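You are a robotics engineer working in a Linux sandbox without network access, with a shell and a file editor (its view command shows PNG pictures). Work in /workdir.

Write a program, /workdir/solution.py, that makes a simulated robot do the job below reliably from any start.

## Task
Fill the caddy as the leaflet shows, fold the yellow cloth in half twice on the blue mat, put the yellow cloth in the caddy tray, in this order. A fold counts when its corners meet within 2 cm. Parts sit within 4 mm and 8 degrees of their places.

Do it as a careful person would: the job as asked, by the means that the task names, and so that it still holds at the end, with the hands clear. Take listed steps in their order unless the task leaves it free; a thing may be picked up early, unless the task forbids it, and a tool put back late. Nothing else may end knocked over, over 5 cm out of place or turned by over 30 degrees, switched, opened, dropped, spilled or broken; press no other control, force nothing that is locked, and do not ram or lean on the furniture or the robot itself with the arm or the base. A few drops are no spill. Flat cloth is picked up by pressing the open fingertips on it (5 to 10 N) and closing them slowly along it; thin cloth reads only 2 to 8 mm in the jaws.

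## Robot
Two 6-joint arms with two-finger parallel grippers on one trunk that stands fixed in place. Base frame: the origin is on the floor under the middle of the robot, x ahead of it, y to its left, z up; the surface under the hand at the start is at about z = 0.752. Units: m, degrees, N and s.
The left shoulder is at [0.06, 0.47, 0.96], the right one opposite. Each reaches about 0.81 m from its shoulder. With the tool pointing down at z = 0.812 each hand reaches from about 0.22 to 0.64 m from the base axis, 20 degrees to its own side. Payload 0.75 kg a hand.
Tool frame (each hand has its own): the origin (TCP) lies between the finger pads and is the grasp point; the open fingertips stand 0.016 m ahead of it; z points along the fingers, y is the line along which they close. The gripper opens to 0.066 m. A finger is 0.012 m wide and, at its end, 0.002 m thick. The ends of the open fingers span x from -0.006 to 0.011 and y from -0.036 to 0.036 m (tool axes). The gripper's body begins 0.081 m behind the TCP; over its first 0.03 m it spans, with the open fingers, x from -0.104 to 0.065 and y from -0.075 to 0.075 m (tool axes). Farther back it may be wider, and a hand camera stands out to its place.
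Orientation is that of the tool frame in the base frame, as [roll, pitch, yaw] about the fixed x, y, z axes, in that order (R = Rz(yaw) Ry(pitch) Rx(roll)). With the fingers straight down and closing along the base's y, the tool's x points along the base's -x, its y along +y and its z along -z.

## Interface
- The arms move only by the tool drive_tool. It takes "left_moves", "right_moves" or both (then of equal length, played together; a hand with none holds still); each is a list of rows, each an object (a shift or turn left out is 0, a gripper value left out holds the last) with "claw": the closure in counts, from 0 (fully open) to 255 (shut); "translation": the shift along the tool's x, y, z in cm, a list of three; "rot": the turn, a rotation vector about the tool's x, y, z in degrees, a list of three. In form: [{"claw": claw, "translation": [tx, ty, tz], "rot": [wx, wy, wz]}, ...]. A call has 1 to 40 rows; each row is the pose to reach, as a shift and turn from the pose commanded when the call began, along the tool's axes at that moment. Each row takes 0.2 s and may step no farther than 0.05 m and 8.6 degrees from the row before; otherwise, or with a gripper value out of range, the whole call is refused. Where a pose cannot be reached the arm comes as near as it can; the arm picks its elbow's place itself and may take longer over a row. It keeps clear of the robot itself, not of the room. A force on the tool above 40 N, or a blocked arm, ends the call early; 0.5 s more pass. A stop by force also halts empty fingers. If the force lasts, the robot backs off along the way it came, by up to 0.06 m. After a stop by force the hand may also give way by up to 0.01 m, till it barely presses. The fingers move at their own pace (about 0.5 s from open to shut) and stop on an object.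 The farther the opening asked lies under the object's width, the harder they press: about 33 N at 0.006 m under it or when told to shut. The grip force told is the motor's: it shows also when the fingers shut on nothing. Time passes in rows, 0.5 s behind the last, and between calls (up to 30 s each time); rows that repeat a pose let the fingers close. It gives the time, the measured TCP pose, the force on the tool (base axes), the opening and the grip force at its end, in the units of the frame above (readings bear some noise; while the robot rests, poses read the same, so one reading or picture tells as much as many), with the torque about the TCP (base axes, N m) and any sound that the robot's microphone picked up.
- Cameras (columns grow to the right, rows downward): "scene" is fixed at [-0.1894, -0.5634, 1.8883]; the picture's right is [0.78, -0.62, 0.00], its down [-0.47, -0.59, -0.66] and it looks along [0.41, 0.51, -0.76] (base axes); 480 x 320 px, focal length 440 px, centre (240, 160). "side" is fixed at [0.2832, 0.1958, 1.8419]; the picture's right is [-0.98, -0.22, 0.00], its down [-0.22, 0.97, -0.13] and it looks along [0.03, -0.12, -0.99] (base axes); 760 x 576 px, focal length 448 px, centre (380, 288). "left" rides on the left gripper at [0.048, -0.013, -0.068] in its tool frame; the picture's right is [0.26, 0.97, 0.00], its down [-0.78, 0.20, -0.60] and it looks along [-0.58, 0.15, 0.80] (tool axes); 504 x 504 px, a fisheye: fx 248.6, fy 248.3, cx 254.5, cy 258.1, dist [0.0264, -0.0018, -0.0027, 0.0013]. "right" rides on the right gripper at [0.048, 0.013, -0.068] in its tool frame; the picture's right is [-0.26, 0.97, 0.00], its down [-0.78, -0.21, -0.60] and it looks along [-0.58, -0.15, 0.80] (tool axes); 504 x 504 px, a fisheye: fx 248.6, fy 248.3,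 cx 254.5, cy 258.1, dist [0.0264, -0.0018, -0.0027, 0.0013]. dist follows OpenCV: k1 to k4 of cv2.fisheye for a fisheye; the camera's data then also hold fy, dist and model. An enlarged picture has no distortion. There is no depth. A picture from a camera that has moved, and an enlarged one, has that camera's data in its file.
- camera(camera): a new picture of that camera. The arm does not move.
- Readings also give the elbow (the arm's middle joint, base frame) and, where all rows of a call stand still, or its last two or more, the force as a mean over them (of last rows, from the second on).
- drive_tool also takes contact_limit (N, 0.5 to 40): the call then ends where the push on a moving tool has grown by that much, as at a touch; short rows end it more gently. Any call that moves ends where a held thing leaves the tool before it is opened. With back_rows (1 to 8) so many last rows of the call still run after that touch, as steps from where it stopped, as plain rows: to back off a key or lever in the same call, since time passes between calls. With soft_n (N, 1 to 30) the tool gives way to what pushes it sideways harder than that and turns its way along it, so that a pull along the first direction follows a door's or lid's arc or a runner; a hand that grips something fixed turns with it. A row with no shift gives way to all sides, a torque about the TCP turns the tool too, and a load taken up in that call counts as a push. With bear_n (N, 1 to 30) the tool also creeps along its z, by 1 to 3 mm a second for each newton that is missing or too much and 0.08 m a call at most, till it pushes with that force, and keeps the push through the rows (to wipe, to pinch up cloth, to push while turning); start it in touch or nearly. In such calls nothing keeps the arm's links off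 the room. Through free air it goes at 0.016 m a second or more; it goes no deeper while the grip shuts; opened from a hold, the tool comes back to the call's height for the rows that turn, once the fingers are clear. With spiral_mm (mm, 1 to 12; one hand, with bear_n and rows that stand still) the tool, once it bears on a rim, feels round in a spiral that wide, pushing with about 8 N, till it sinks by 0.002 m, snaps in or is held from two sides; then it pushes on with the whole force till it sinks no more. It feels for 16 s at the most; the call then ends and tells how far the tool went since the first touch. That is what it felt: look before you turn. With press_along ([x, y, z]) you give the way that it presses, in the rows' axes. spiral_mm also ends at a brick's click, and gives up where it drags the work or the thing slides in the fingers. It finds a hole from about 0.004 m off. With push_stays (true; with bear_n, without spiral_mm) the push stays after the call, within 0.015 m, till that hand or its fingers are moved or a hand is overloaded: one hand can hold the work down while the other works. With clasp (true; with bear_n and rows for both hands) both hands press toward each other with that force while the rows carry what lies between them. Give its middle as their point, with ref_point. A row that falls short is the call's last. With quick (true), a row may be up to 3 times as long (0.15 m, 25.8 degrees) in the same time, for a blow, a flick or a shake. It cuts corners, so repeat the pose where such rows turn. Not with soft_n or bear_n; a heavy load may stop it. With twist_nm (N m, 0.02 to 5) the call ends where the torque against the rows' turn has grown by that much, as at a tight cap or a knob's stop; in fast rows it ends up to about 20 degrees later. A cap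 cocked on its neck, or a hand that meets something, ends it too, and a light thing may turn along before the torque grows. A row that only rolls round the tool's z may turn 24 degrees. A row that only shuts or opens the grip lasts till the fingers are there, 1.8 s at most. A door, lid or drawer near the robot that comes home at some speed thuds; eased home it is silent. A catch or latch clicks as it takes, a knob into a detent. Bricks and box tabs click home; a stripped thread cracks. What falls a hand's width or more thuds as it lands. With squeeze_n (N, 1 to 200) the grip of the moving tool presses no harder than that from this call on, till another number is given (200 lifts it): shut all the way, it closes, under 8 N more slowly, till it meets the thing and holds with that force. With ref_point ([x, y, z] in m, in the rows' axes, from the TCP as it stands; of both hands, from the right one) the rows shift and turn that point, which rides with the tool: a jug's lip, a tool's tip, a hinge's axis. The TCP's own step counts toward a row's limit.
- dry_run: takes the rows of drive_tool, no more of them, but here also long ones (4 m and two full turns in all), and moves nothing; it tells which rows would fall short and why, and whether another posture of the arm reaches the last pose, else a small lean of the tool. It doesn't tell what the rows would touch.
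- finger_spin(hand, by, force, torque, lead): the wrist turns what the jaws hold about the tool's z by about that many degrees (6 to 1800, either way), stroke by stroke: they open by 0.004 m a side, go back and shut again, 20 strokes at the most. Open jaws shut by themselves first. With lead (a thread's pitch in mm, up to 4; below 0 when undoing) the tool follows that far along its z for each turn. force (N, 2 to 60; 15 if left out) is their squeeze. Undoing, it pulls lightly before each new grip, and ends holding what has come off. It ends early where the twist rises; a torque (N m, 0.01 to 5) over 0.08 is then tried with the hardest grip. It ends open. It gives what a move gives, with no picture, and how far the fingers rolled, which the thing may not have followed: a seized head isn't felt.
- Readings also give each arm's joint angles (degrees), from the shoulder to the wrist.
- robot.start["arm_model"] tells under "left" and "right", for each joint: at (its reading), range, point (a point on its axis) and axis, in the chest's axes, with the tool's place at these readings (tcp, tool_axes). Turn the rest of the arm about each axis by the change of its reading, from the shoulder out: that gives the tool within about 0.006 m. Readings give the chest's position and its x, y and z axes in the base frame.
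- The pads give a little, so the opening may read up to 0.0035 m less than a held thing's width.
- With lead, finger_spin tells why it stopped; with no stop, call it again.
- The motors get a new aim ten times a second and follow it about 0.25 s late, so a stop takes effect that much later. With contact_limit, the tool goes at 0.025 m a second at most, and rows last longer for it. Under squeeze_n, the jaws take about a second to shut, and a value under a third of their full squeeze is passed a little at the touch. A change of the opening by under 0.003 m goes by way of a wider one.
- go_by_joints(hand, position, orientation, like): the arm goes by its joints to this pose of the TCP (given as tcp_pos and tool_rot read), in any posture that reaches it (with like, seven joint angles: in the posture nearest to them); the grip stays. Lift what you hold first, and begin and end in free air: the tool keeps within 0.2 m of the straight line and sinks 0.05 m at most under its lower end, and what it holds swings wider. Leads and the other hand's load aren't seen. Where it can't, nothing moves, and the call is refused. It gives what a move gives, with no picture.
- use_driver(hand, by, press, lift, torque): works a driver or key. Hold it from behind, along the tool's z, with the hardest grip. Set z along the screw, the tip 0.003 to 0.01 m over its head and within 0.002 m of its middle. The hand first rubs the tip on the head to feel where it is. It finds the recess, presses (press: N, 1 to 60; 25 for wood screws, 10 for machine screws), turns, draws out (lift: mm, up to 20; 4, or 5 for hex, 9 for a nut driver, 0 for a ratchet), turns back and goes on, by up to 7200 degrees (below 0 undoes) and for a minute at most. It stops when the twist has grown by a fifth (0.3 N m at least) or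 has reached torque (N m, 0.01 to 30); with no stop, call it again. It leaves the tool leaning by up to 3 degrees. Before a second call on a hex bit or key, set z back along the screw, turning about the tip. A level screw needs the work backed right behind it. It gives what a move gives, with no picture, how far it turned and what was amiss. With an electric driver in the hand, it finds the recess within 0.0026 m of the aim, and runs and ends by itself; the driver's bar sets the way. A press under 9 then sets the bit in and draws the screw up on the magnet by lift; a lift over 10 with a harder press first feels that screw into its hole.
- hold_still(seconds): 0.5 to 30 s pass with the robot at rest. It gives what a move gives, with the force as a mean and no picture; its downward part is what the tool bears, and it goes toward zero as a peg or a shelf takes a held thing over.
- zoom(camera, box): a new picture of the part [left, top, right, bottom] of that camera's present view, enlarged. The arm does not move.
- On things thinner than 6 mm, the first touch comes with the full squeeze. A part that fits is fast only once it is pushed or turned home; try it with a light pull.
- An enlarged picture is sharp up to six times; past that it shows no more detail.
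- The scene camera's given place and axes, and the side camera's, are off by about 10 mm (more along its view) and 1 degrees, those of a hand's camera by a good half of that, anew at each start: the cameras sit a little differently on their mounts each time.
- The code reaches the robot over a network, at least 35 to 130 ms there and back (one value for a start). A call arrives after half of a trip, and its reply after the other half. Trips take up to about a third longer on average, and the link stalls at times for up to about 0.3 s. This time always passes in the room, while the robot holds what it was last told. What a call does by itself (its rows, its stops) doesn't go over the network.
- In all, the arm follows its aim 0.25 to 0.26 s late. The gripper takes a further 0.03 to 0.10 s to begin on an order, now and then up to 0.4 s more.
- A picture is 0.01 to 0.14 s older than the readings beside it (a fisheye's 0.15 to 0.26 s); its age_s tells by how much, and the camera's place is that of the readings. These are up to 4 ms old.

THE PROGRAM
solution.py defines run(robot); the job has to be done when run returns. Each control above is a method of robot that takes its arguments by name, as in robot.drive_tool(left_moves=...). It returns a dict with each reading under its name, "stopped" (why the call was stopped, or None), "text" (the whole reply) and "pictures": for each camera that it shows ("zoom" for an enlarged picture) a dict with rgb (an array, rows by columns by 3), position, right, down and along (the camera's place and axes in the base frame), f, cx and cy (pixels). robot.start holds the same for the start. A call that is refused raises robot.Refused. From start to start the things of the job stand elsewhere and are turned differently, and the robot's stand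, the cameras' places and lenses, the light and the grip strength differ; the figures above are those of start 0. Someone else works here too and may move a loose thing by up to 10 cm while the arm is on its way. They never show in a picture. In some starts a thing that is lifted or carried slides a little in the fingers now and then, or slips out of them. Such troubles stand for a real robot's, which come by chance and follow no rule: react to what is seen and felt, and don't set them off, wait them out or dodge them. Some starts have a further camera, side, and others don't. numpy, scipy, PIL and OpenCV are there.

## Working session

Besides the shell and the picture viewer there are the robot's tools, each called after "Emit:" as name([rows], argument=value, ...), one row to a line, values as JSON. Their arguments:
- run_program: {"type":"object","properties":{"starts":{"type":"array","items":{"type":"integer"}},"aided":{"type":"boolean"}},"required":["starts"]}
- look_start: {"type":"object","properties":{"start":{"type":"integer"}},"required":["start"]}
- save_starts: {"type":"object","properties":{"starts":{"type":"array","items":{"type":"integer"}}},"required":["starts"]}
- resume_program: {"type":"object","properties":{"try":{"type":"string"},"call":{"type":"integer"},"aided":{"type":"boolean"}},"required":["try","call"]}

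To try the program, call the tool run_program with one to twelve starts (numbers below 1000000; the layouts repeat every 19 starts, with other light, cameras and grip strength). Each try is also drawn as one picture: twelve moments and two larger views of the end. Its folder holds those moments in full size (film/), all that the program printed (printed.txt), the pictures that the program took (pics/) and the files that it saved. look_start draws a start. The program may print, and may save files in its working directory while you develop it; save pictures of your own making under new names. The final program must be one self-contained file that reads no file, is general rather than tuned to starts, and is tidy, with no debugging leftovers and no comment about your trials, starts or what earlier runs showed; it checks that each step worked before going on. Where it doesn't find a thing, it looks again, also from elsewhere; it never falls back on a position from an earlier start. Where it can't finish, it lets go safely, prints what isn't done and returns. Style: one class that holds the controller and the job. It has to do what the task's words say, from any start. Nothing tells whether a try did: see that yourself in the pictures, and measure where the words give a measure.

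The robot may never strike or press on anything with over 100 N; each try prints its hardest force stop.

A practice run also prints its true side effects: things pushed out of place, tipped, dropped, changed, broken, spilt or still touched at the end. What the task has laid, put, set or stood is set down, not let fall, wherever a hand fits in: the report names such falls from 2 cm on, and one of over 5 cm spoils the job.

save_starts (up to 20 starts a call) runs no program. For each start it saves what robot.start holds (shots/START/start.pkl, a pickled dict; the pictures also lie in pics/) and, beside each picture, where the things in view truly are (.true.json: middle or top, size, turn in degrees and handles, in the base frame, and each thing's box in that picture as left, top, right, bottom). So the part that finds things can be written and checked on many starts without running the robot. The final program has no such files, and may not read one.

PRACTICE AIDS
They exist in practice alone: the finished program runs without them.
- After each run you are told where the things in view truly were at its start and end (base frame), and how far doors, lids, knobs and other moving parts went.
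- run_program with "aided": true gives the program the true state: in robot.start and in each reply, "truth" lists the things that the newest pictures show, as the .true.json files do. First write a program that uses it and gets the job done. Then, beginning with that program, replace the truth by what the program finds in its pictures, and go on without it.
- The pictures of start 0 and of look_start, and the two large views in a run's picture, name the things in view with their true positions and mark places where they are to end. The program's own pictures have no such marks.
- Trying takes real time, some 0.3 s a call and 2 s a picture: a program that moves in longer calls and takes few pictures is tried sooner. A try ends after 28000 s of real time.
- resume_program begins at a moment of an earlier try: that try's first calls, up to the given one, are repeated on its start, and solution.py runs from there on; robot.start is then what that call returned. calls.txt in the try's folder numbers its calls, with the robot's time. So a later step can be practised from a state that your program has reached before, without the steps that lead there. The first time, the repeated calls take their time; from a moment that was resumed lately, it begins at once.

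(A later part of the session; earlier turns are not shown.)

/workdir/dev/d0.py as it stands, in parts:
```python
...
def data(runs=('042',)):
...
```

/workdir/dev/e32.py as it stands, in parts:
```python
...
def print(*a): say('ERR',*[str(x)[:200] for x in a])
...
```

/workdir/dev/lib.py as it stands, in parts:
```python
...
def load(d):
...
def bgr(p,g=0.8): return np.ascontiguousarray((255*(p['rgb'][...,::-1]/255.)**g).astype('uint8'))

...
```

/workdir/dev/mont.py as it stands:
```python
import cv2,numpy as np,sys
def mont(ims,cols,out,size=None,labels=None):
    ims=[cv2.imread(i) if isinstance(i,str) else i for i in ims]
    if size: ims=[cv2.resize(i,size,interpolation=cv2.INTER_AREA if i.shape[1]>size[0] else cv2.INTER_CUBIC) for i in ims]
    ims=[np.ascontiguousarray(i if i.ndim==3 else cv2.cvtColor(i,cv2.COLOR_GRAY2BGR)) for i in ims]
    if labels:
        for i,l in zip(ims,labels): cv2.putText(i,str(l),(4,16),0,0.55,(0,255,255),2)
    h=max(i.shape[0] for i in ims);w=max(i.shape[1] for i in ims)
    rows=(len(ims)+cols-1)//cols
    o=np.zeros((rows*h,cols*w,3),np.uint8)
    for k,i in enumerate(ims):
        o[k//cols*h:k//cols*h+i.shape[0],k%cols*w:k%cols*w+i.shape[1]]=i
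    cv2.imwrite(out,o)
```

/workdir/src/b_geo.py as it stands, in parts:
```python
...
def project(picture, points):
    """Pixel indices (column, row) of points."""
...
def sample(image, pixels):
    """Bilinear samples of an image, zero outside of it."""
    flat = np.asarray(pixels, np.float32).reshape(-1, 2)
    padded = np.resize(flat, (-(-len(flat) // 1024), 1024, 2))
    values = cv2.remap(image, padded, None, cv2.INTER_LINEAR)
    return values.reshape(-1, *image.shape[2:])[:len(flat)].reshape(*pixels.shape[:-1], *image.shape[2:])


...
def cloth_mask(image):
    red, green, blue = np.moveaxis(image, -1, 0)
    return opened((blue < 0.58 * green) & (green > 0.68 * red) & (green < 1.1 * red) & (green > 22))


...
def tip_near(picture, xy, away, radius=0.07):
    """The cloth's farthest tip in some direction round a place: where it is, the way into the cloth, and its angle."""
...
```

View /workdir/v/a.png

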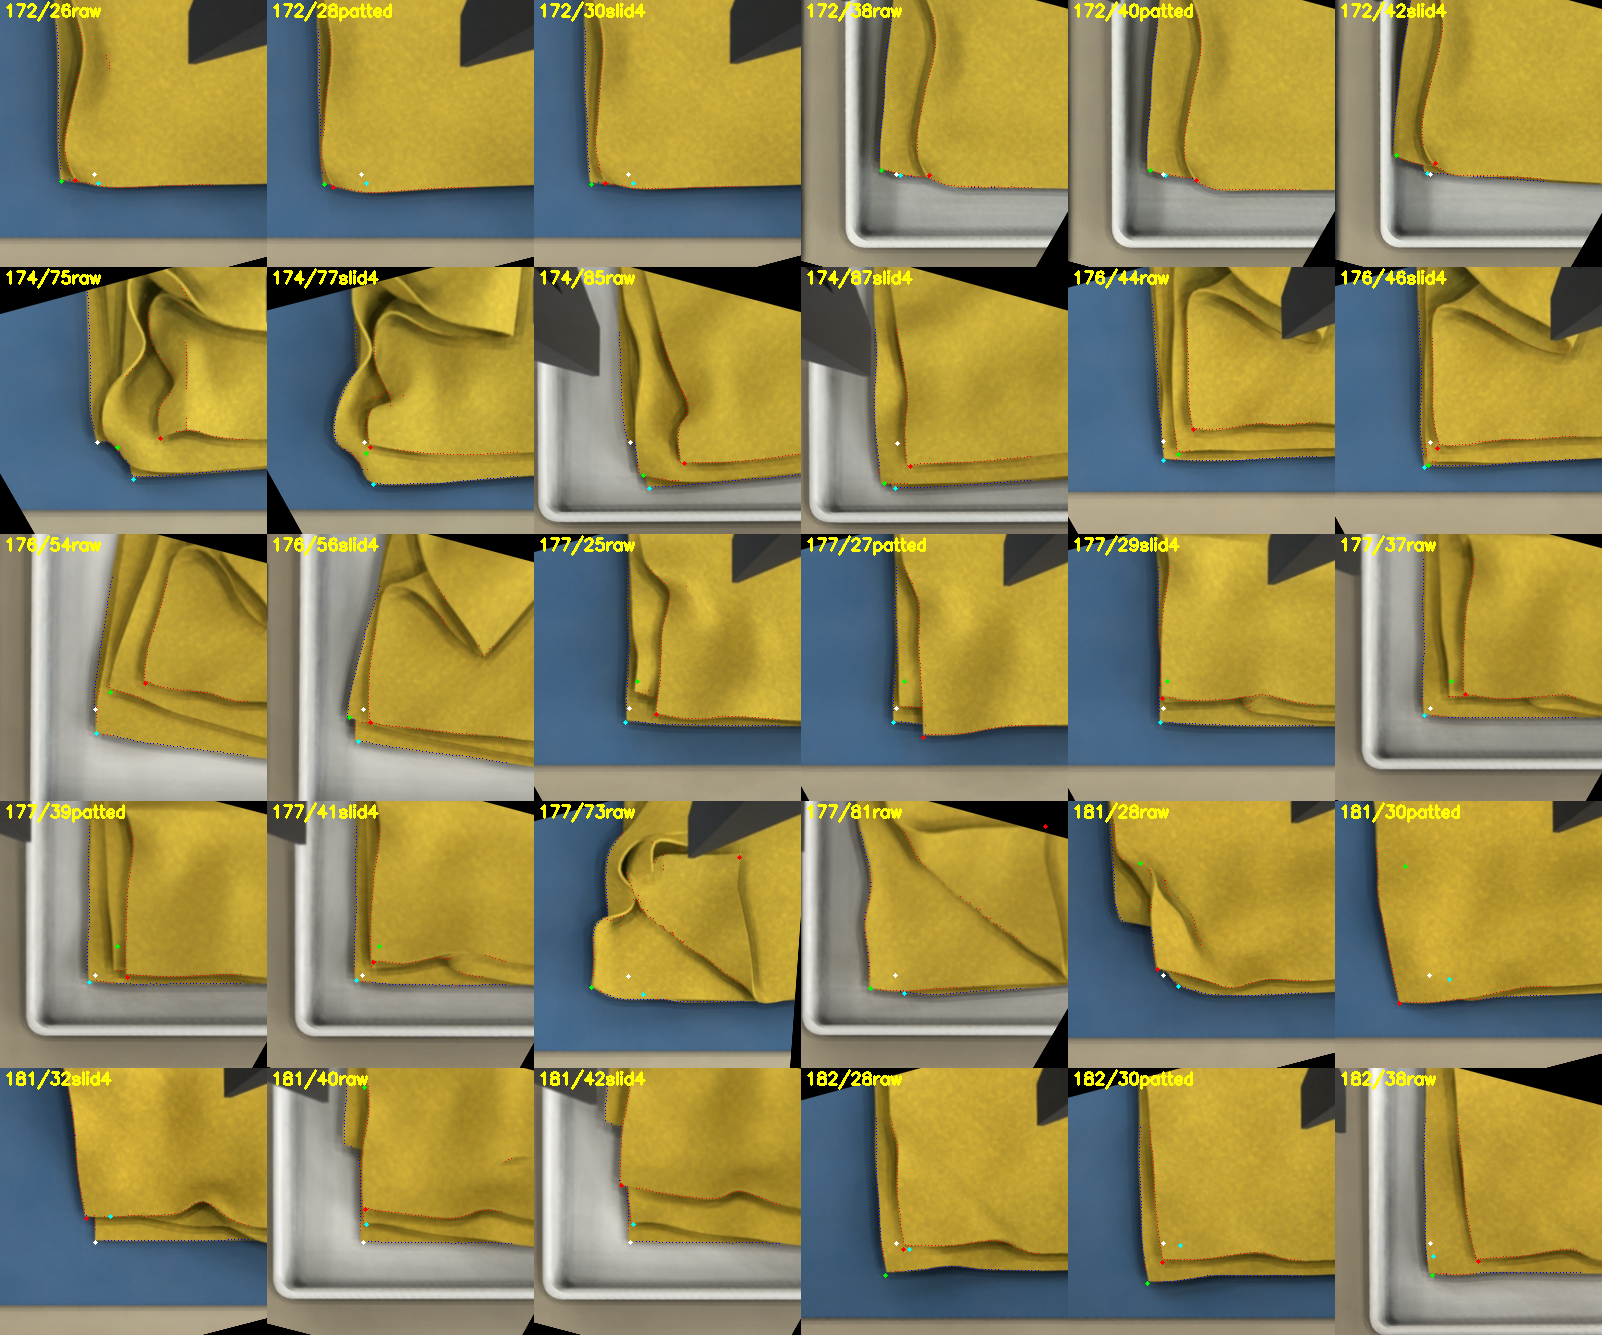

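```bash
cd /workdir; python3 dev/s.py 42 all | sed 's/ side_ends\[[^]]*\],\[[^]]*\]\]//g; s/ shots0//g; s/ peek0//g' | cut -c1-230
```

```text
== 171 two 0.022 0.0045 0.045 four 0.026 0.007 inset 0.025
 L20 DRAW L13 R15 s270 held[170,115] trail[104,86] x[-11,18] fl[3.3,1.3]  p6 
 L21 R20 s269 _lay
 held[104,95] trail[131,105] x[-138,-154] fl[0.7,0.9] FOLD p12  d[8,13]
 check True [285,130,292,142] 15.7 p13
 one
 slid2
 one
 slid2
 R16 take_side
 _held
 fold_again d[63,86,130,146,191,246]
 check False [157,124,221,103] 55.0 p27
 R24 fetchNone Lx0 L20 hang295 R18 s269 L25 DRAW L28 R20 s272 held[118,141] trail[60,75] x[7,-7] fl[2.3,1.7]  p43 
 L15 R33 s270 held[98,131] trail[51,59] x[3,15] fl[1.6,2.0]  p49 
 L25 hang370 R20 s310 L25 DRAW L18 R19 s257 held[92,118] trail[170,95] x[-108,-136] fl[6.7,2.3]  p62 
 TimeoutError
== 172 two 0.027 0.0045 0.045 four 0.036 0.007 inset 0.04
 L30 DRAW Lx2 L18 R19 s260 held[87,80] trail[102,94] x[-81,-96] fl[9.0,0.5]  p7 
 L14 R19 s269 _lay
 held[101,96] trail[98,123] x[-138,-150] fl[0.4,0.6] FOLD p12  d[10,16]
 check True [292,142,296,139] 3.3 p13
 one
 one
 R48 take_side
 _held
 fold_again d[5,10,16,17,17,18]
 check True [152,149,150,144] 4.1 p23
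 raw
 patted
 slid4
 locate_caddy([-37.3,-308.8,750.0],np.float64(0.09)) R90 take_side
 _held
 stow d[5,9,10,17,21,22]
 check True [157,142,148,142] 6.0 p35
 raw
 patted
 slid4
 end d[5,12,16,17,18,19]
 R32 fetchNone STOP( the held thin) Lx0 L32 hang305 R19 s279 L17 DRAW L23 !the hands would meet put_cloth_down
 Lx0 L31 hang400 R18 s337 L21 DRAW TimeoutError
== 174 two 0.032 0.0045 0.045 four 0.026 0.012 inset 0.025
 L23 DRAW STOP( the held thin) Lx0 Lx6 L14 R20 s261 held[110,113] trail[107,95] x[-89,-99] fl[7.7,0.4]  p9 
 L19 R19 s268 _lay
 held[105,93] trail[104,100] x[-140,-148] fl[0.5,0.2] FOLD p14  d[2,14]
 check True [290,140,297,144] 3.9 p15
 one
 one
 R21 take_side
 !the cloth is not where it was put_cloth_down
 check False [256,100,138,142] 22.4 p24
 R66 fetchNone L24 hang362 R16 s336 L32 DRAW L24 !the hands would meet put_cloth_down
 L24 hang337 R24 s312 L15 DRAW L18 R15 s256 held[101,173] trail[101,101] x[-138,-151] fl[2.4,0.5]  p52 
 L19 R22 s265 _lay
 held[99,128] trail[103,105] x[-153,-142] fl[0.8,0.1] FOLD p57  d[16,22]
 check True [290,143,310,131] 8.0 p58
 one
 slid2
 one
 slid2
 R24 take_side
 _held
 fold_again d[9,17,24,24,24,32]
 check True [134,150,143,147] 13.5 p72
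 raw
 slid4
 locate_caddy([-37.2,-309.4,750.0],np.float64(0.18)) R31 take_side
 _held
 stow d[7,16,21,21,23,29]
 check True [145,149,139,153] 9.0 p82
 raw
 slid4
 end d[5,14,16,16,20,21]
 TimeoutError
== 175 two 0.022 0.007 0.045 four 0.036 0.012 inset 0.04
 L17 DRAW L24 R28 s223 held[129,126] trail[108,97] x[-77,-68] fl[12.0,1.4]  p7 
 L15 R19 s266 held[105,96] trail[98,121] x[-140,-153] fl[1.3,1.1]  p12 
 L22 R20 s267 held[94,148] trail[122,109] x[-147,-121] fl[1.5,0.6]  p17 
 L21 R20 s270 _lay
 held[116,100] trail[93,93] x[-139,-161] fl[0.3,0.5] FOLD p22  d[6,12]
 check True [295,147,307,136] 11.5 p23
 one
 one
 slid2
 R15 take_side
 _held
 fold_again d[15,95,105,142,150,234]
 check False [232,151,175,76] 36.1 p35
 R23 fetchNone Lx0 L24 hang363 R17 s334 L17 DRAW L26 R21 s271 held[134,46] trail[99,115] x[-131,-143] fl[6.0,0.3]  p51 
 L17 R18 s268 _lay
 held[97,112] trail[113,89] x[-147,-145] fl[0.3,0.6] FOLD p56  d[12,12]
 check True [292,145,310,126] 7.5 p57
 one
 one
 slid2
 STOP( the held thin) R19 take_side
 !the cloth is not where it was put_cloth_down
 check False [172,104,149,130] 27.8 p68
 R31 fetchNone TimeoutError
== 176 two 0.027 0.007 0.045 four 0.026 0.007 inset 0.025
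 L19 DRAW L34 R23 s267 held[170,124] trail[106,41] x[-67,-15] fl[7.3,2.3]  p6 
 Lx1 L22 R17 s265 held[105,95] trail[124,166] x[-118,-86] fl[0.4,2.1]  p12 
 L17 hang345 R16 s320 L20 DRAW L23 R17 s268 held[136,75] trail[95,167] x[-141,-122] fl[2.1,2.2]  p25 
 L19 R20 s262 _lay
 held[100,127] trail[118,101] x[-151,-145] fl[0.7,0.4] FOLD p30  d[10,22]
 check True [294,140,307,131] 7.4 p31
 one
 one
 R22 take_side
 _held
 fold_again d[8,9,10,14,18,21]
 check True [143,152,143,143] 9.2 p41
 raw
 slid4
 locate_caddy([-38.0,-308.6,750.0],np.float64(-0.39)) STOP( the held thin) R37 take_side
 _held
 stow d[11,13,17,20,27,31]
 check True [145,146,154,150] 5.8 p51
 raw
 slid4
 end d[7,11,11,12,12,15]
 R28 fetchNone L19 hang301 STOP( the held thin) Rx2 R21 s275 TimeoutError
== 177 two 0.032 0.007 0.045 four 0.036 0.007 inset 0.04
 L16 DRAW L17 R20 s262 held[93,117] trail[109,96] x[-150,-141] fl[1.1,0.4]  p6 
 L20 R18 s269 _lay
 held[106,93] trail[103,101] x[-139,-151] fl[0.5,0.2] FOLD p11  d[9,12]
 check True [295,148,306,147] 3.6 p12
 one
 one
 R27 take_side
 _held
 fold_again d[11,13,18,20,24,25]
 check True [144,149,145,148] 4.8 p22
 raw
 patted
 slid4
 locate_caddy([-37.7,-310.3,750.0],np.float64(0.39)) R74 take_side
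 _held
 stow d[9,16,17,21,22,24]
 check True [147,144,146,146] 6.3 p34
 raw
 patted
 slid4
 end d[8,13,14,16,16,19]
 R26 fetchNone Lx0 L22 hang268 Lx4 L20 R20 s267 held[127,102] trail[95,123] x[-124,-143] fl[9.1,0.6]  p52 
 L18 R23 s265 _lay
 held[92,110] trail[95,99] x[-137,-146] fl[0.5,0.4] FOLD p57  d[6,14]
 check True [294,145,308,134] 10.5 p58
 one
 one
 slid2
 STOP( the held thin) R21 take_side
 _held
 fold_again d[11,28,34,74,76,92]
 check True [151,148,132,148] 9.0 p70
 raw
 locate_caddy([-37.2,-310.1,750.0],np.float64(0.39)) R32 take_side
 _held
 stow d[9,17,20,96,99,108]
 check True [158,140,150,143] 5.9 p78
 raw
 end d[9,17,20,96,99,108]

== 178  hand, poses in self.spaced(paths, pace).items()},
                            ~~~~~~~~~~~~~~~^^^^^^^^^^^^^
  File "solution.py", line 662, in joint_path
    raise RuntimeError(f"the {hand} hand cannot reach {np.round(position, 3)}")
RuntimeError: the right hand cannot reach [-0.068 -0.207  0.86 ]


== 180 two 0.027 0.0045 0.06 four 0.036 0.012 inset 0.025
 L26 DRAW L29 R17 s270 held[141,102] trail[109,99] x[-36,-100] fl[5.6,0.3]  p6 
 L21 R19 s267 _lay
 held[107,94] trail[102,92] x[-128,-155] fl[0.4,0.5] FOLD p11  d[8,13]
 check True [291,145,303,136] 4.0 p12
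 one
 one
 STOP( the held thin) R19 take_side
 _held
 fold_again d[46,58,103,125,175,219]
 check False [224,125,145,122] 24.4 p22
 R28 fetchNone L83 hang185 L19 hang377 R22 s311 L42 DRAW L25 R19 !the hands would meet put_cloth_down
 L27 hang360 R16 s327 L21 DRAW L29 R17 s272 held[169,102] trail[131,87] x[-19,10] fl[2.2,1.1]  p52 
 TimeoutError
== 181 two 0.032 0.0045 0.06 four 0.026 0.007 inset 0.04
 Lx1 L32 DRAW L19 R18 s272 held[101,90] trail[96,56] x[-33,-125] fl[5.4,1.8]  p7 
 L17 R18 s270 _lay
 held[104,94] trail[98,98] x[-136,-149] fl[0.7,0.3] FOLD p12  d[6,10]
 check True [296,148,308,134] 10.8 p13
 one
 one
 slid2
 R28 take_side
 _held
 fold_again d[9,33,34,52,59,61]
 check True [143,148,157,132] 8.2 p25
 raw
 patted
 slid4
 locate_caddy([-37.7,-309.1,750.0],np.float64(-0.12)) R38 take_side
 _held
 stow d[8,8,16,56,62,70]
 check True [135,140,144,158] 10.3 p37
 raw
 slid4
 end d[8,18,26,55,72,80]
 R49 fetchNone L18 hang367 R19 s335 L24 DRAW L19 Rx660 Rx660 Rx660 !a corner of the cloth could not be t put_cloth_down
 L22 hang281 Rx1 R20 s253 TimeoutError
== 182 two 0.022 0.007 0.06 four 0.036 0.007 inset 0.025
 L24 DRAW L18 R24 s265 held[96,145] trail[105,96] x[-147,-129] fl[3.8,0.4]  p7 
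 L15 R21 s268 _lay
 held[104,94] trail[96,102] x[-142,-166] fl[0.5,1.0] FOLD p12  d[3,21]
 check True [285,148,308,134] 9.7 p13
 one
 one
 slid2
 R28 take_side
 _held
 fold_again d[7,13,14,14,20,20]
 check True [145,152,150,143] 9.7 p25
 raw
 patted
 locate_caddy([-37.3,-309.0,750.0],np.float64(-0.01)) STOP( the held thin) R88 take_side
 _held
 stow d[6,10,15,22,22,24]
 check True [146,149,145,158] 5.8 p35
 raw
 slid4
 end d[8,9,10,12,19,20]
 R25 fetchNone L22 hang390 R23 s328 Lx0 L21 DRAW L27 Rx0 R21 s273 held[109,109] trail[94,75] x[-12,18] fl[3.2,1.4]  p56 
 L20 R31 s266 held[101,112] trail[135,95] x[-114,-96] fl[5.5,1.0]  p61 
 L21 R19 s262 held[158,98] trail[101,106] x[-136,-133] fl[1.8,0.2]  p66 
 TimeoutError
== 183 two 0.027 0.007 0.06 four 0.026 0.012 inset 0.04
 Lx2 L19 DRAW L15 R15 !the cloth slipped or caught put_cloth_down
 L33 hang257 L16 hang384 R16 s323 L16 DRAW L25 R19 s264 held[71,109] trail[94,105] x[-111,-133] fl[3.4,0.5]  p21 
 L17 R19 s264 _lay
 held[95,106] trail[109,97] x[-140,-109] fl[0.4,0.4] FOLD p26  d[15,18]
 check True [297,138,306,144] 6.2 p27
 one
 slid2
 one
 R47 take_side
 _held
 fold_again d[5,17,18,20,20,24]
 check True [148,148,131,144] 8.9 p39
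 raw
 patted
 slid4
 locate_caddy([-37.1,-308.8,750.0],np.float64(-0.05)) R34 take_side
 _held
 stow d[6,8,9,21,21,22]
 check True [146,146,141,151] 6.6 p51
 raw
 slid4
 end d[4,7,10,13,14,18]
 R26 fetchNone L26 hang177 TimeoutError
== 189 two 0.032 0.007 0.06 four 0.036 0.012 inset 0.025
 L22 DRAW L23 R22 s269 held[156,125] trail[118,67] x[16,5] fl[7.0,1.4]  p6 
 L25 R21 s272 held[144,98] trail[58,123] x[-45,10] fl[6.3,6.1]  p11 
 L34 hang301 R19 s277 L19 DRAW L20 R18 s264 _lay
 held[132,96] trail[102,130] x[-131,-134] fl[0.9,0.9] FOLD p24  d[8,18]
 check True [294,144,306,134] 9.1 p25
 one
 one
 slid2
 R24 take_side
 _held
 fold_again d[18,18,19,23,28,37]
 check True [155,149,131,144] 13.4 p37
 raw
 patted
 locate_caddy([-37.3,-309.0,750.0],np.float64(0.0)) R39 take_side
 _held
 stow d[15,15,18,20,24,33]
 check True [161,147,135,140] 11.1 p47
 raw
 patted
 end d[14,15,18,19,24,33]
 R21 fetchNone L22 hang288 R22 s262 L19 DRAW TimeoutError
```

```bash
cd /workdir; cat > dev/d2.py <<'E'
import re,glob,numpy as np
for d in sorted(glob.glob('runs/042_*')):
    L=open(d+'/out.txt').read().split('\n')
    for i,l in enumerate(L):
        if 'cloth _lay' in l:
            C=np.array(eval(l[l.index('[['):l.index(']]')+2]));k=np.argsort(C[:,2]);b=k[:2][np.argsort(-C[k[:2],1])];t=k[2:][np.argsort(-C[k[2:],1])]
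            f=next(x for x in L[i:] if 'fold_once' in x and '->' in x);v=eval(f[f.index('->')+2:f.rindex(' p')]);tips=np.array([x[0] for x in v[1]])
            g=next(x for x in L[i:] if 'cloth fold_once' in x);E=np.array(eval(g[g.index('[['):g.index(']]')+2]))
            print(d[-3:],'tips-true',(tips-C[b,:2]).tolist(),'z',(C[b,2]-752).tolist(),'moved',(E[b]-C[b])[:,:2].tolist(),'top-tips',(E[t,:2]-tips).tolist(),'z',(E[t,2]-752).tolist(),v[3])
E
python3 dev/d2.py
```

```text
171 tips-true [[13, -1], [0, 3]] z [5, 4] moved [[-1, 0], [0, 0]] top-tips [[-6, -2], [-7, 5]] z [4, 10] [104, 95]
172 tips-true [[3, -3], [2, 0]] z [1, 1] moved [[-1, 0], [-1, -2]] top-tips [[-4, 0], [-3, -1]] z [17, 11] [101, 96]
174 tips-true [[2, -3], [2, 2]] z [2, 1] moved [[-1, -1], [-3, 0]] top-tips [[-4, 0], [-4, -2]] z [15, 3] [105, 93]
174 tips-true [[0, -2], [-7, 3]] z [5, 12] moved [[-1, -1], [-5, 0]] top-tips [[-14, -8], [-6, -5]] z [3, 23] [99, 128]
175 tips-true [[1, -3], [-8, 4]] z [3, 14] moved [[-1, 0], [-4, -3]] top-tips [[-5, -2], [-8, -4]] z [1, 2] [116, 100]
175 tips-true [[4, -2], [-3, 3]] z [1, 8] moved [[-4, 3], [-2, 0]] top-tips [[-11, 1], [-7, -2]] z [12, 13] [97, 112]
176 tips-true [[0, -2], [-1, 1]] z [1, 3] moved [[-2, 3], [0, -1]] top-tips [[-3, 3], [-1, 0]] z [11, 23] [100, 127]
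177 tips-true [[3, -2], [3, 2]] z [1, 1] moved [[0, 0], [0, 0]] top-tips [[-9, 5], [-10, -1]] z [11, 7] [106, 93]
177 tips-true [[-1, -3], [2, 1]] z [8, 1] moved [[0, 1], [-1, 0]] top-tips [[2, -2], [-15, 1]] z [2, 7] [92, 110]
180 tips-true [[-4, -6], [-2, 2]] z [5, 9] moved [[-13, 0], [-1, -1]] top-tips [[-5, 5], [-5, -5]] z [17, 5] [107, 94]
181 tips-true [[2, -2], [2, 2]] z [1, 4] moved [[0, 0], [0, 1]] top-tips [[-5, -3], [-11, -1]] z [1, 5] [104, 94]
182 tips-true [[2, -4], [-19, 8]] z [1, 24] moved [[0, 0], [-9, -7]] top-tips [[-4, 2], [-7, -4]] z [1, 6] [104, 94]
183 tips-true [[-1, -7], [3, 1]] z [7, 1] moved [[-3, 1], [0, 0]] top-tips [[-10, 1], [-2, -9]] z [11, 17] [95, 106]
189 tips-true [[2, -2], [-2, 3]] z [1, 3] moved [[-4, 0], [-1, -3]] top-tips [[-9, -5], [-8, -6]] z [1, 16] [132, 96]
```

```bash
cd /workdir; cat > dev/d3.py <<'E'
from d0 import *
def layer_edges(picture, corner, out, back, z):
    """Along one side of the folded cloth: distances from a corner, and how far out the outline and the top layer's edge lie there."""
    a, b = np.arange(-0.01, 0.07, 0.0005), np.arange(-0.045, 0.025, 0.0004)
    xy = corner + a[:, None, None] * back + b[:, None] * out
    image = sample(picture["image"], project(picture, np.dstack([xy, np.full(xy.shape[:2], z)])))
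    cloth, light = cloth_mask(image), ndimage.gaussian_filter(np.log(image[..., :2].sum(2) + 5), (2.5, 0.5))
    fall = np.roll(light, 2, 1) - np.roll(light, -2, 1)
    step = (fall > 0.11) & (fall >= np.roll(fall, -1, 1)) & np.roll(cloth, 7, 1) & np.roll(cloth, 1, 1) & (b > b[8])
    rim = len(b) - 1 - np.argmax(cloth[:, ::-1], 1)
    top = np.minimum(np.where(step.any(1), np.argmax(step, 1), rim), rim)
    return a, np.where(cloth.any(1), [b[rim], b[top]], b[0])
def layer_corners(picture, corner, outs, z):
    """Where the outline and the top layer have their corner, as offsets from a place along the two sides' outward directions."""
    sides = [layer_edges(picture, corner, outs[k], -outs[1 - k], z) for k in range(2)]
    offsets = np.full((2, 2), -0.015)
    for _ in range(3):
        for layer, k in np.ndindex(2, 2):
            a, edges = sides[k]
            offsets[layer, k] = np.median(edges[layer, np.abs(a + offsets[layer, 1 - k] - 0.013) < 0.011])
    return corner + offsets @ outs
if __name__=='__main__':
  for two in(True,False):
    for p in [p for p in data() if p['two']==two]:
        S=p['stack'];z=S[0,2]+(0.004 if two else 0.007);c=tip_near(p,S[0,:2],-p['inward'],0.05).xy;s=np.sign(p['inward']);outs=np.array([[-1,0],[0,-s[1]]])
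        O,T=layer_corners(p,c,outs,z);f=lambda v:'(%3d,%3d)'%tuple(np.round(1000*v))
        print(p['name'],p['tag'],'T',f(outs@(T-S[-1,:2])),'O',f(outs@O-(S[:,:2]@outs.T).max(0)),'O-T',f(outs@(O-T)),'ptp',f(np.ptp(S[:,:2],axis=0)),'dz %d max %d'%(1000*np.ptp(S[:,2]),1000*np.linalg.norm(S[:,None]-S,axis=-1).max()))
E
python3 dev/d3.py
```

```text
171/16 one T (  2,  8) O ( -1,  3) O-T (  6, -3) ptp (  8,  3) dz 0 max 8
171/18 slid2 T (  7,  4) O (  4,  4) O-T (  0,  0) ptp (  3,  2) dz 1 max 3
171/20 one T ( -1,  3) O ( -1, -1) O-T (  0,  5) ptp ( 12, 10) dz 6 max 16
171/22 slid2 T (  1,  1) O (  0,  1) O-T (  2,  0) ptp (  3,  2) dz 5 max 6
172/16 one T (  1,  5) O (  1,  2) O-T (  0,  0) ptp (  0,  3) dz 16 max 16
172/18 one T (  0,  2) O (  0,  3) O-T (  0,  2) ptp (  0,  1) dz 10 max 10
174/18 one T (  0,  5) O (  0,  3) O-T (  0,  0) ptp (  1,  2) dz 14 max 14
174/20 one T (  0,  2) O ( -1,  2) O-T (  0,  0) ptp (  1,  0) dz 2 max 2
174/61 one T (  0,  2) O (  0, -7) O-T (  0,  0) ptp ( 13,  9) dz 2 max 15
174/63 slid2 T (  0,  1) O (  0,  0) O-T (  0,  2) ptp (  8,  4) dz 1 max 9
174/65 one T (  6,  3) O (  6, -1) O-T (  0,  0) ptp (  9,  5) dz 18 max 20
174/67 slid2 T (  5,  3) O (  5,  3) O-T (  0,  0) ptp (  1,  0) dz 18 max 18
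175/26 one T ( 10,  4) O ( 10, -1) O-T (  0,  0) ptp (  3,  5) dz 2 max 6
175/28 one T ( -1,  3) O ( -1,  0) O-T (  0,  0) ptp ( 12,  3) dz 1 max 12
175/30 slid2 T ( -1,  3) O ( -1,  2) O-T (  0,  0) ptp (  1,  1) dz 7 max 7
175/60 one T ( -1,  2) O ( -1,  0) O-T (  0,  1) ptp (  3,  4) dz 11 max 12
175/62 one T (  0,  6) O (  0,  5) O-T (  0,  0) ptp (  8,  1) dz 9 max 12
175/64 slid2 T (  1,  6) O (  1,  2) O-T (  0,  0) ptp (  1,  4) dz 9 max 9
176/34 one T (  2,  1) O (  2,  1) O-T (  0,  2) ptp (  1,  2) dz 10 max 10
176/36 one T (  6,  4) O (  6,  2) O-T (  0,  0) ptp (  2,  2) dz 22 max 22
177/15 one T (  1,  0) O (  1,  0) O-T (  0,  0) ptp (  6,  3) dz 10 max 12
177/17 one T ( -1,  3) O ( -1,  2) O-T (  0,  0) ptp (  7,  1) dz 6 max 9
177/61 one T ( 13,  5) O ( 12,  0) O-T (  0,  1) ptp (  1,  6) dz 1 max 6
177/63 one T ( -1,  3) O ( -1,  1) O-T (  0,  0) ptp ( 12,  2) dz 6 max 13
177/65 slid2 T (  0,  2) O (  0,  2) O-T (  0,  0) ptp (  0,  3) dz 8 max 8
180/15 one T (  2,  1) O (  2,  0) O-T (  4,  0) ptp (  4,  1) dz 12 max 12
180/17 one T ( -2,  3) O ( -2,  3) O-T (  0,  0) ptp (  6,  2) dz 4 max 7
181/16 one T (  8,  5) O (  8,  0) O-T (  0,  0) ptp (  3,  5) dz 0 max 5
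181/18 one T (  0,  2) O (  0,  2) O-T (  0,  0) ptp (  9,  0) dz 3 max 9
181/20 slid2 T (  0,  2) O (  0,  2) O-T (  0,  0) ptp (  1,  0) dz 3 max 3
182/16 one T (  2,  7) O (  1,  5) O-T (  0,  0) ptp (  2,  2) dz 0 max 2
182/18 one T ( -1,  3) O ( -1, -8) O-T (  0,  0) ptp ( 17, 11) dz 5 max 20
182/20 slid2 T ( -1,  4) O ( -1,  4) O-T (  0,  0) ptp (  1,  0) dz 8 max 8
183/30 one T ( -1,  4) O ( -1, -1) O-T (  0,  2) ptp (  8,  7) dz 10 max 14
183/32 slid2 T ( -1,  3) O (  0,  2) O-T (  7, -1) ptp (  6,  6) dz 12 max 14
183/34 one T (  5,  1) O (  5, -1) O-T (  0,  0) ptp (  6,  2) dz 14 max 15
189/28 one T (  2,  9) O (  2,  2) O-T (  0,  0) ptp (  3,  7) dz 0 max 7
189/30 one T ( -1,  5) O ( -1,  5) O-T (  0,  0) ptp (  9,  0) dz 15 max 17
189/32 slid2 T ( -2,  4) O (  0,  3) O-T (  2, -1) ptp (  4,  0) dz 13 max 13
172/26 raw T (  1,  5) O (  1,  1) O-T ( -1,  3) ptp (  4, 17) dz 14 max 18
172/28 patted T (  0,  6) O (  0,  1) O-T (  0,  0) ptp (  7, 19) dz 12 max 19
172/30 slid4 T (  1,  4) O (  0,  1) O-T ( -1,  4) ptp (  5, 19) dz 11 max 19
172/38 raw T (  3,  5) O ( -1,  1) O-T ( -4, 17) ptp (  3, 21) dz 15 max 22
172/40 patted T (  3,  5) O ( -2,  2) O-T ( -5, 17) ptp (  5, 20) dz 15 max 21
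172/42 slid4 T (  3,  6) O ( -2,  2) O-T ( -3, 13) ptp (  7, 17) dz 16 max 19
174/75 raw T ( -3, -4) O ( -9,  0) O-T ( 12, 34) ptp ( 17, 30) dz 12 max 31
174/77 slid4 T (  1,  2) O (  0,  4) O-T ( 15,  7) ptp ( 20,  5) dz 12 max 21
174/85 raw T ( -1,  2) O (  0, -4) O-T ( 10, 19) ptp ( 21, 25) dz 9 max 28
174/87 slid4 T ( -1,  2) O (  0,  1) O-T ( 10, 12) ptp ( 21, 13) dz 7 max 21
176/44 raw T ( -1,  2) O (  0,  0) O-T ( 14, 12) ptp ( 13, 14) dz 10 max 20
176/46 slid4 T ( -2,  2) O (  0,  1) O-T ( 10,  6) ptp ( 12,  7) dz 9 max 13
176/54 raw T (  2,  0) O (  2, -1) O-T ( 22, 23) ptp ( 22, 23) dz 9 max 31
176/56 slid4 T (  2,  0) O (  2, -1) O-T (  8,  8) ptp ( 15, 10) dz 7 max 15
177/25 raw T (  0,  0) O (  1,  0) O-T (  2, 14) ptp ( 19, 14) dz 20 max 25
177/27 patted T ( -2,  1) O ( -4,  0) O-T ( -2, 13) ptp ( 26, 14) dz 13 max 28
177/29 slid4 T ( -1,  2) O (  1,  0) O-T ( 10,  0) ptp ( 19,  3) dz 17 max 19
177/37 raw T (  0,  1) O (  0,  1) O-T (  8, 18) ptp ( 16, 18) dz 17 max 23
177/39 patted T ( -1,  1) O (  0,  1) O-T (  3, 17) ptp ( 17, 17) dz 12 max 21
177/41 slid4 T ( -1,  2) O (  1,  1) O-T (  9,  7) ptp ( 16, 10) dz 14 max 19
177/73 raw T ( 36, 47) O (  3,  1) O-T ( 30, 20) ptp ( 62, 66) dz 26 max 92
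177/81 raw T ( 75, 80) O (  0,  1) O-T (  0,  0) ptp ( 75, 79) dz 14 max 108
181/28 raw T (  1, -3) O (  1, -7) O-T (  4,  6) ptp ( 56, 17) dz 34 max 61
181/30 patted T (  0,  2) O (  0,  2) O-T (  0,  0) ptp ( 63, 23) dz 2 max 63
181/32 slid4 T (  0,  3) O (  0,  0) O-T ( 11, -2) ptp ( 74, 11) dz 6 max 74
181/40 raw T (  1,  1) O (  0,  0) O-T ( 13,  1) ptp ( 70,  2) dz 8 max 70
181/42 slid4 T (  3,  1) O (  1, -3) O-T ( 23, -4) ptp ( 80,  5) dz 6 max 80
182/28 raw T ( -3,  2) O ( -3,  2) O-T ( 11,  8) ptp ( 16, 10) dz 13 max 19
182/30 patted T ( -2,  2) O ( -1,  1) O-T ( 10,  7) ptp ( 19, 15) dz 8 max 23
182/38 raw T ( -1,  4) O (  0,  2) O-T (  8, 19) ptp ( 15, 22) dz 6 max 24
182/40 slid4 T ( -1,  3) O (  1,  1) O-T (  8, 14) ptp ( 12, 17) dz 7 max 19
183/42 raw T ( -1,  0) O (  2, -1) O-T ( 17,  4) ptp ( 14, 18) dz 16 max 23
183/44 patted T ( -2,  2) O (  0,  1) O-T ( 14,  1) ptp ( 12, 20) dz 8 max 20
183/46 slid4 T ( -2,  2) O (  0,  1) O-T (  6, 12) ptp (  9, 19) dz 10 max 20
183/54 raw T ( -1,  4) O ( -1,  1) O-T (  0, 17) ptp ( 11, 20) dz 10 max 21
183/56 slid4 T ( -2,  3) O (  0,  2) O-T (  2, 14) ptp (  2, 15) dz 10 max 17
189/40 raw T (  5,  1) O ( -3,  2) O-T ( -2, 18) ptp (  6, 37) dz 18 max 37
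189/42 patted T (  3,  6) O ( -3,  1) O-T ( -5, 12) ptp (  5, 39) dz 14 max 39
189/50 raw T (  4,  6) O ( -7,  2) O-T ( -4, 16) ptp (  7, 32) dz 14 max 32
189/52 patted T (  3,  6) O ( -7,  2) O-T ( -4, 16) ptp (  7, 32) dz 13 max 32
```

```bash
cd /workdir; cat > dev/d4.py <<'E'
from lib import *
import re
ims=[];lab=[]
for d in sorted(glob.glob(f'runs/{int(sys.argv[1]):03d}_*')):
    T=open(d+'/out.txt').read();M=list(re.finditer(r'peek %s -> 0 p(\d+)'%sys.argv[2],T))
    if not M: continue
    L=pickle.load(open(d+'/log.pkl','rb'))
    for m in M:
        p=L['pics'][int(m[1])];ims.append(bgr(p,0.7));lab.append('%s %.1f'%(d[-3:],1000*p['gap']))
mont(ims,5,'v/a.png',size=300,labels=lab)
E
grep -n "def mont" -A12 dev/mont.py; python3 dev/d4.py 42 grip2
```

```text
2:def mont(ims,cols,out,size=None,labels=None):
3-    ims=[cv2.imread(i) if isinstance(i,str) else i for i in ims]
4-    if size: ims=[cv2.resize(i,size,interpolation=cv2.INTER_AREA if i.shape[1]>size[0] else cv2.INTER_CUBIC) for i in ims]
5-    ims=[np.ascontiguousarray(i if i.ndim==3 else cv2.cvtColor(i,cv2.COLOR_GRAY2BGR)) for i in ims]
6-    if labels:
7-        for i,l in zip(ims,labels): cv2.putText(i,str(l),(4,16),0,0.55,(0,255,255),2)
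8-    h=max(i.shape[0] for i in ims);w=max(i.shape[1] for i in ims)
9-    rows=(len(ims)+cols-1)//cols
10-    o=np.zeros((rows*h,cols*w,3),np.uint8)
11-    for k,i in enumerate(ims):
12-        o[k//cols*h:k//cols*h+i.shape[0],k%cols*w:k%cols*w+i.shape[1]]=i
13-    cv2.imwrite(out,o)Traceback (most recent call last):
  File "/workdir/dev/d4.py", line 10, in <module>
    mont(ims,5,'v/a.png',size=300,labels=lab)
    ~~~~^^^^^^^^^^^^^^^^^^^^^^^^^^^^^^^^^^^^^
  File "/workdir/dev/mont.py", line 4, in mont
    if size: ims=[cv2.resize(i,size,interpolation=cv2.INTER_AREA if i.shape[1]>size[0] else cv2.INTER_CUBIC) for i in ims]
                                                                               ~~~~^^^
TypeError: 'int' object is not subscriptable
```

View /workdir/v/a.png

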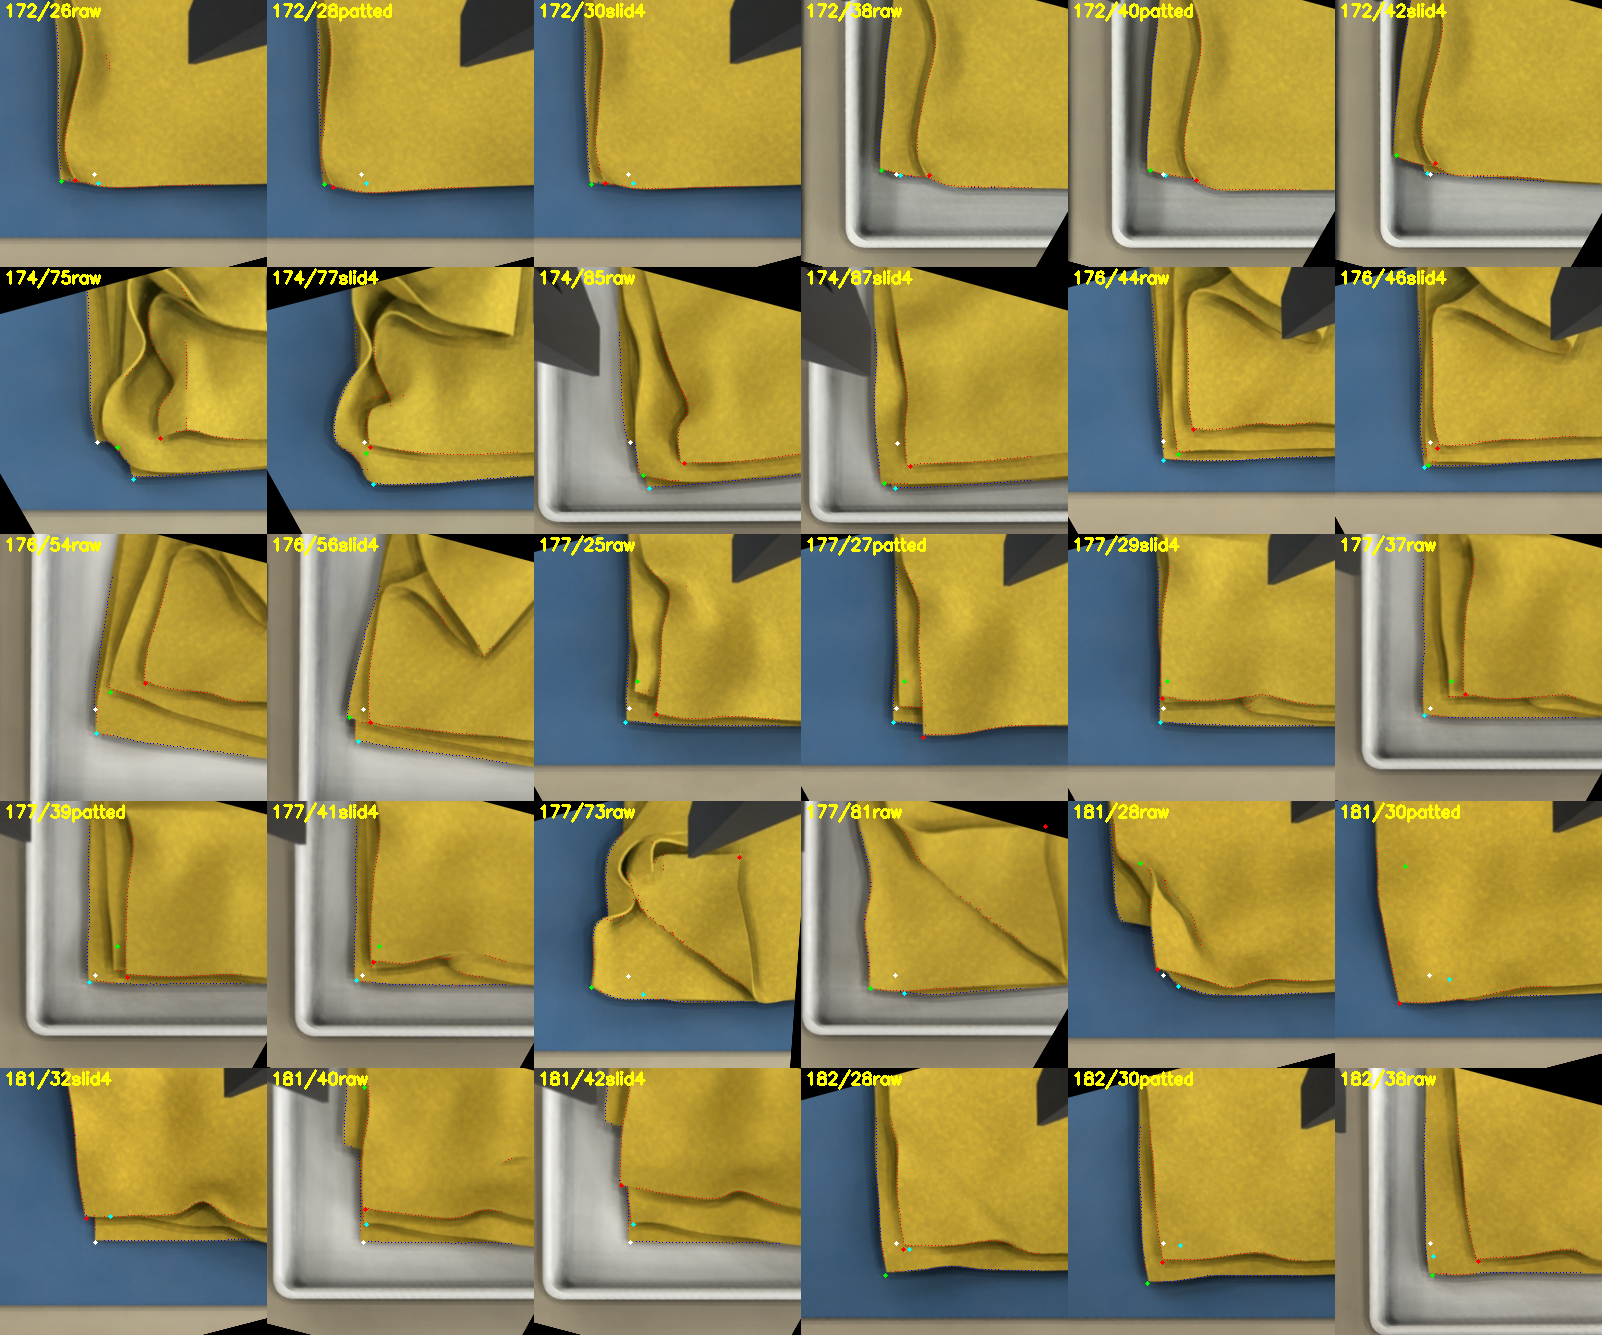

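```bash
cd /workdir; sed -i 's/size=300/size=(300,300)/' dev/d4.py; python3 dev/d4.py 42 grip2 && echo ok
```

```text
ok
```

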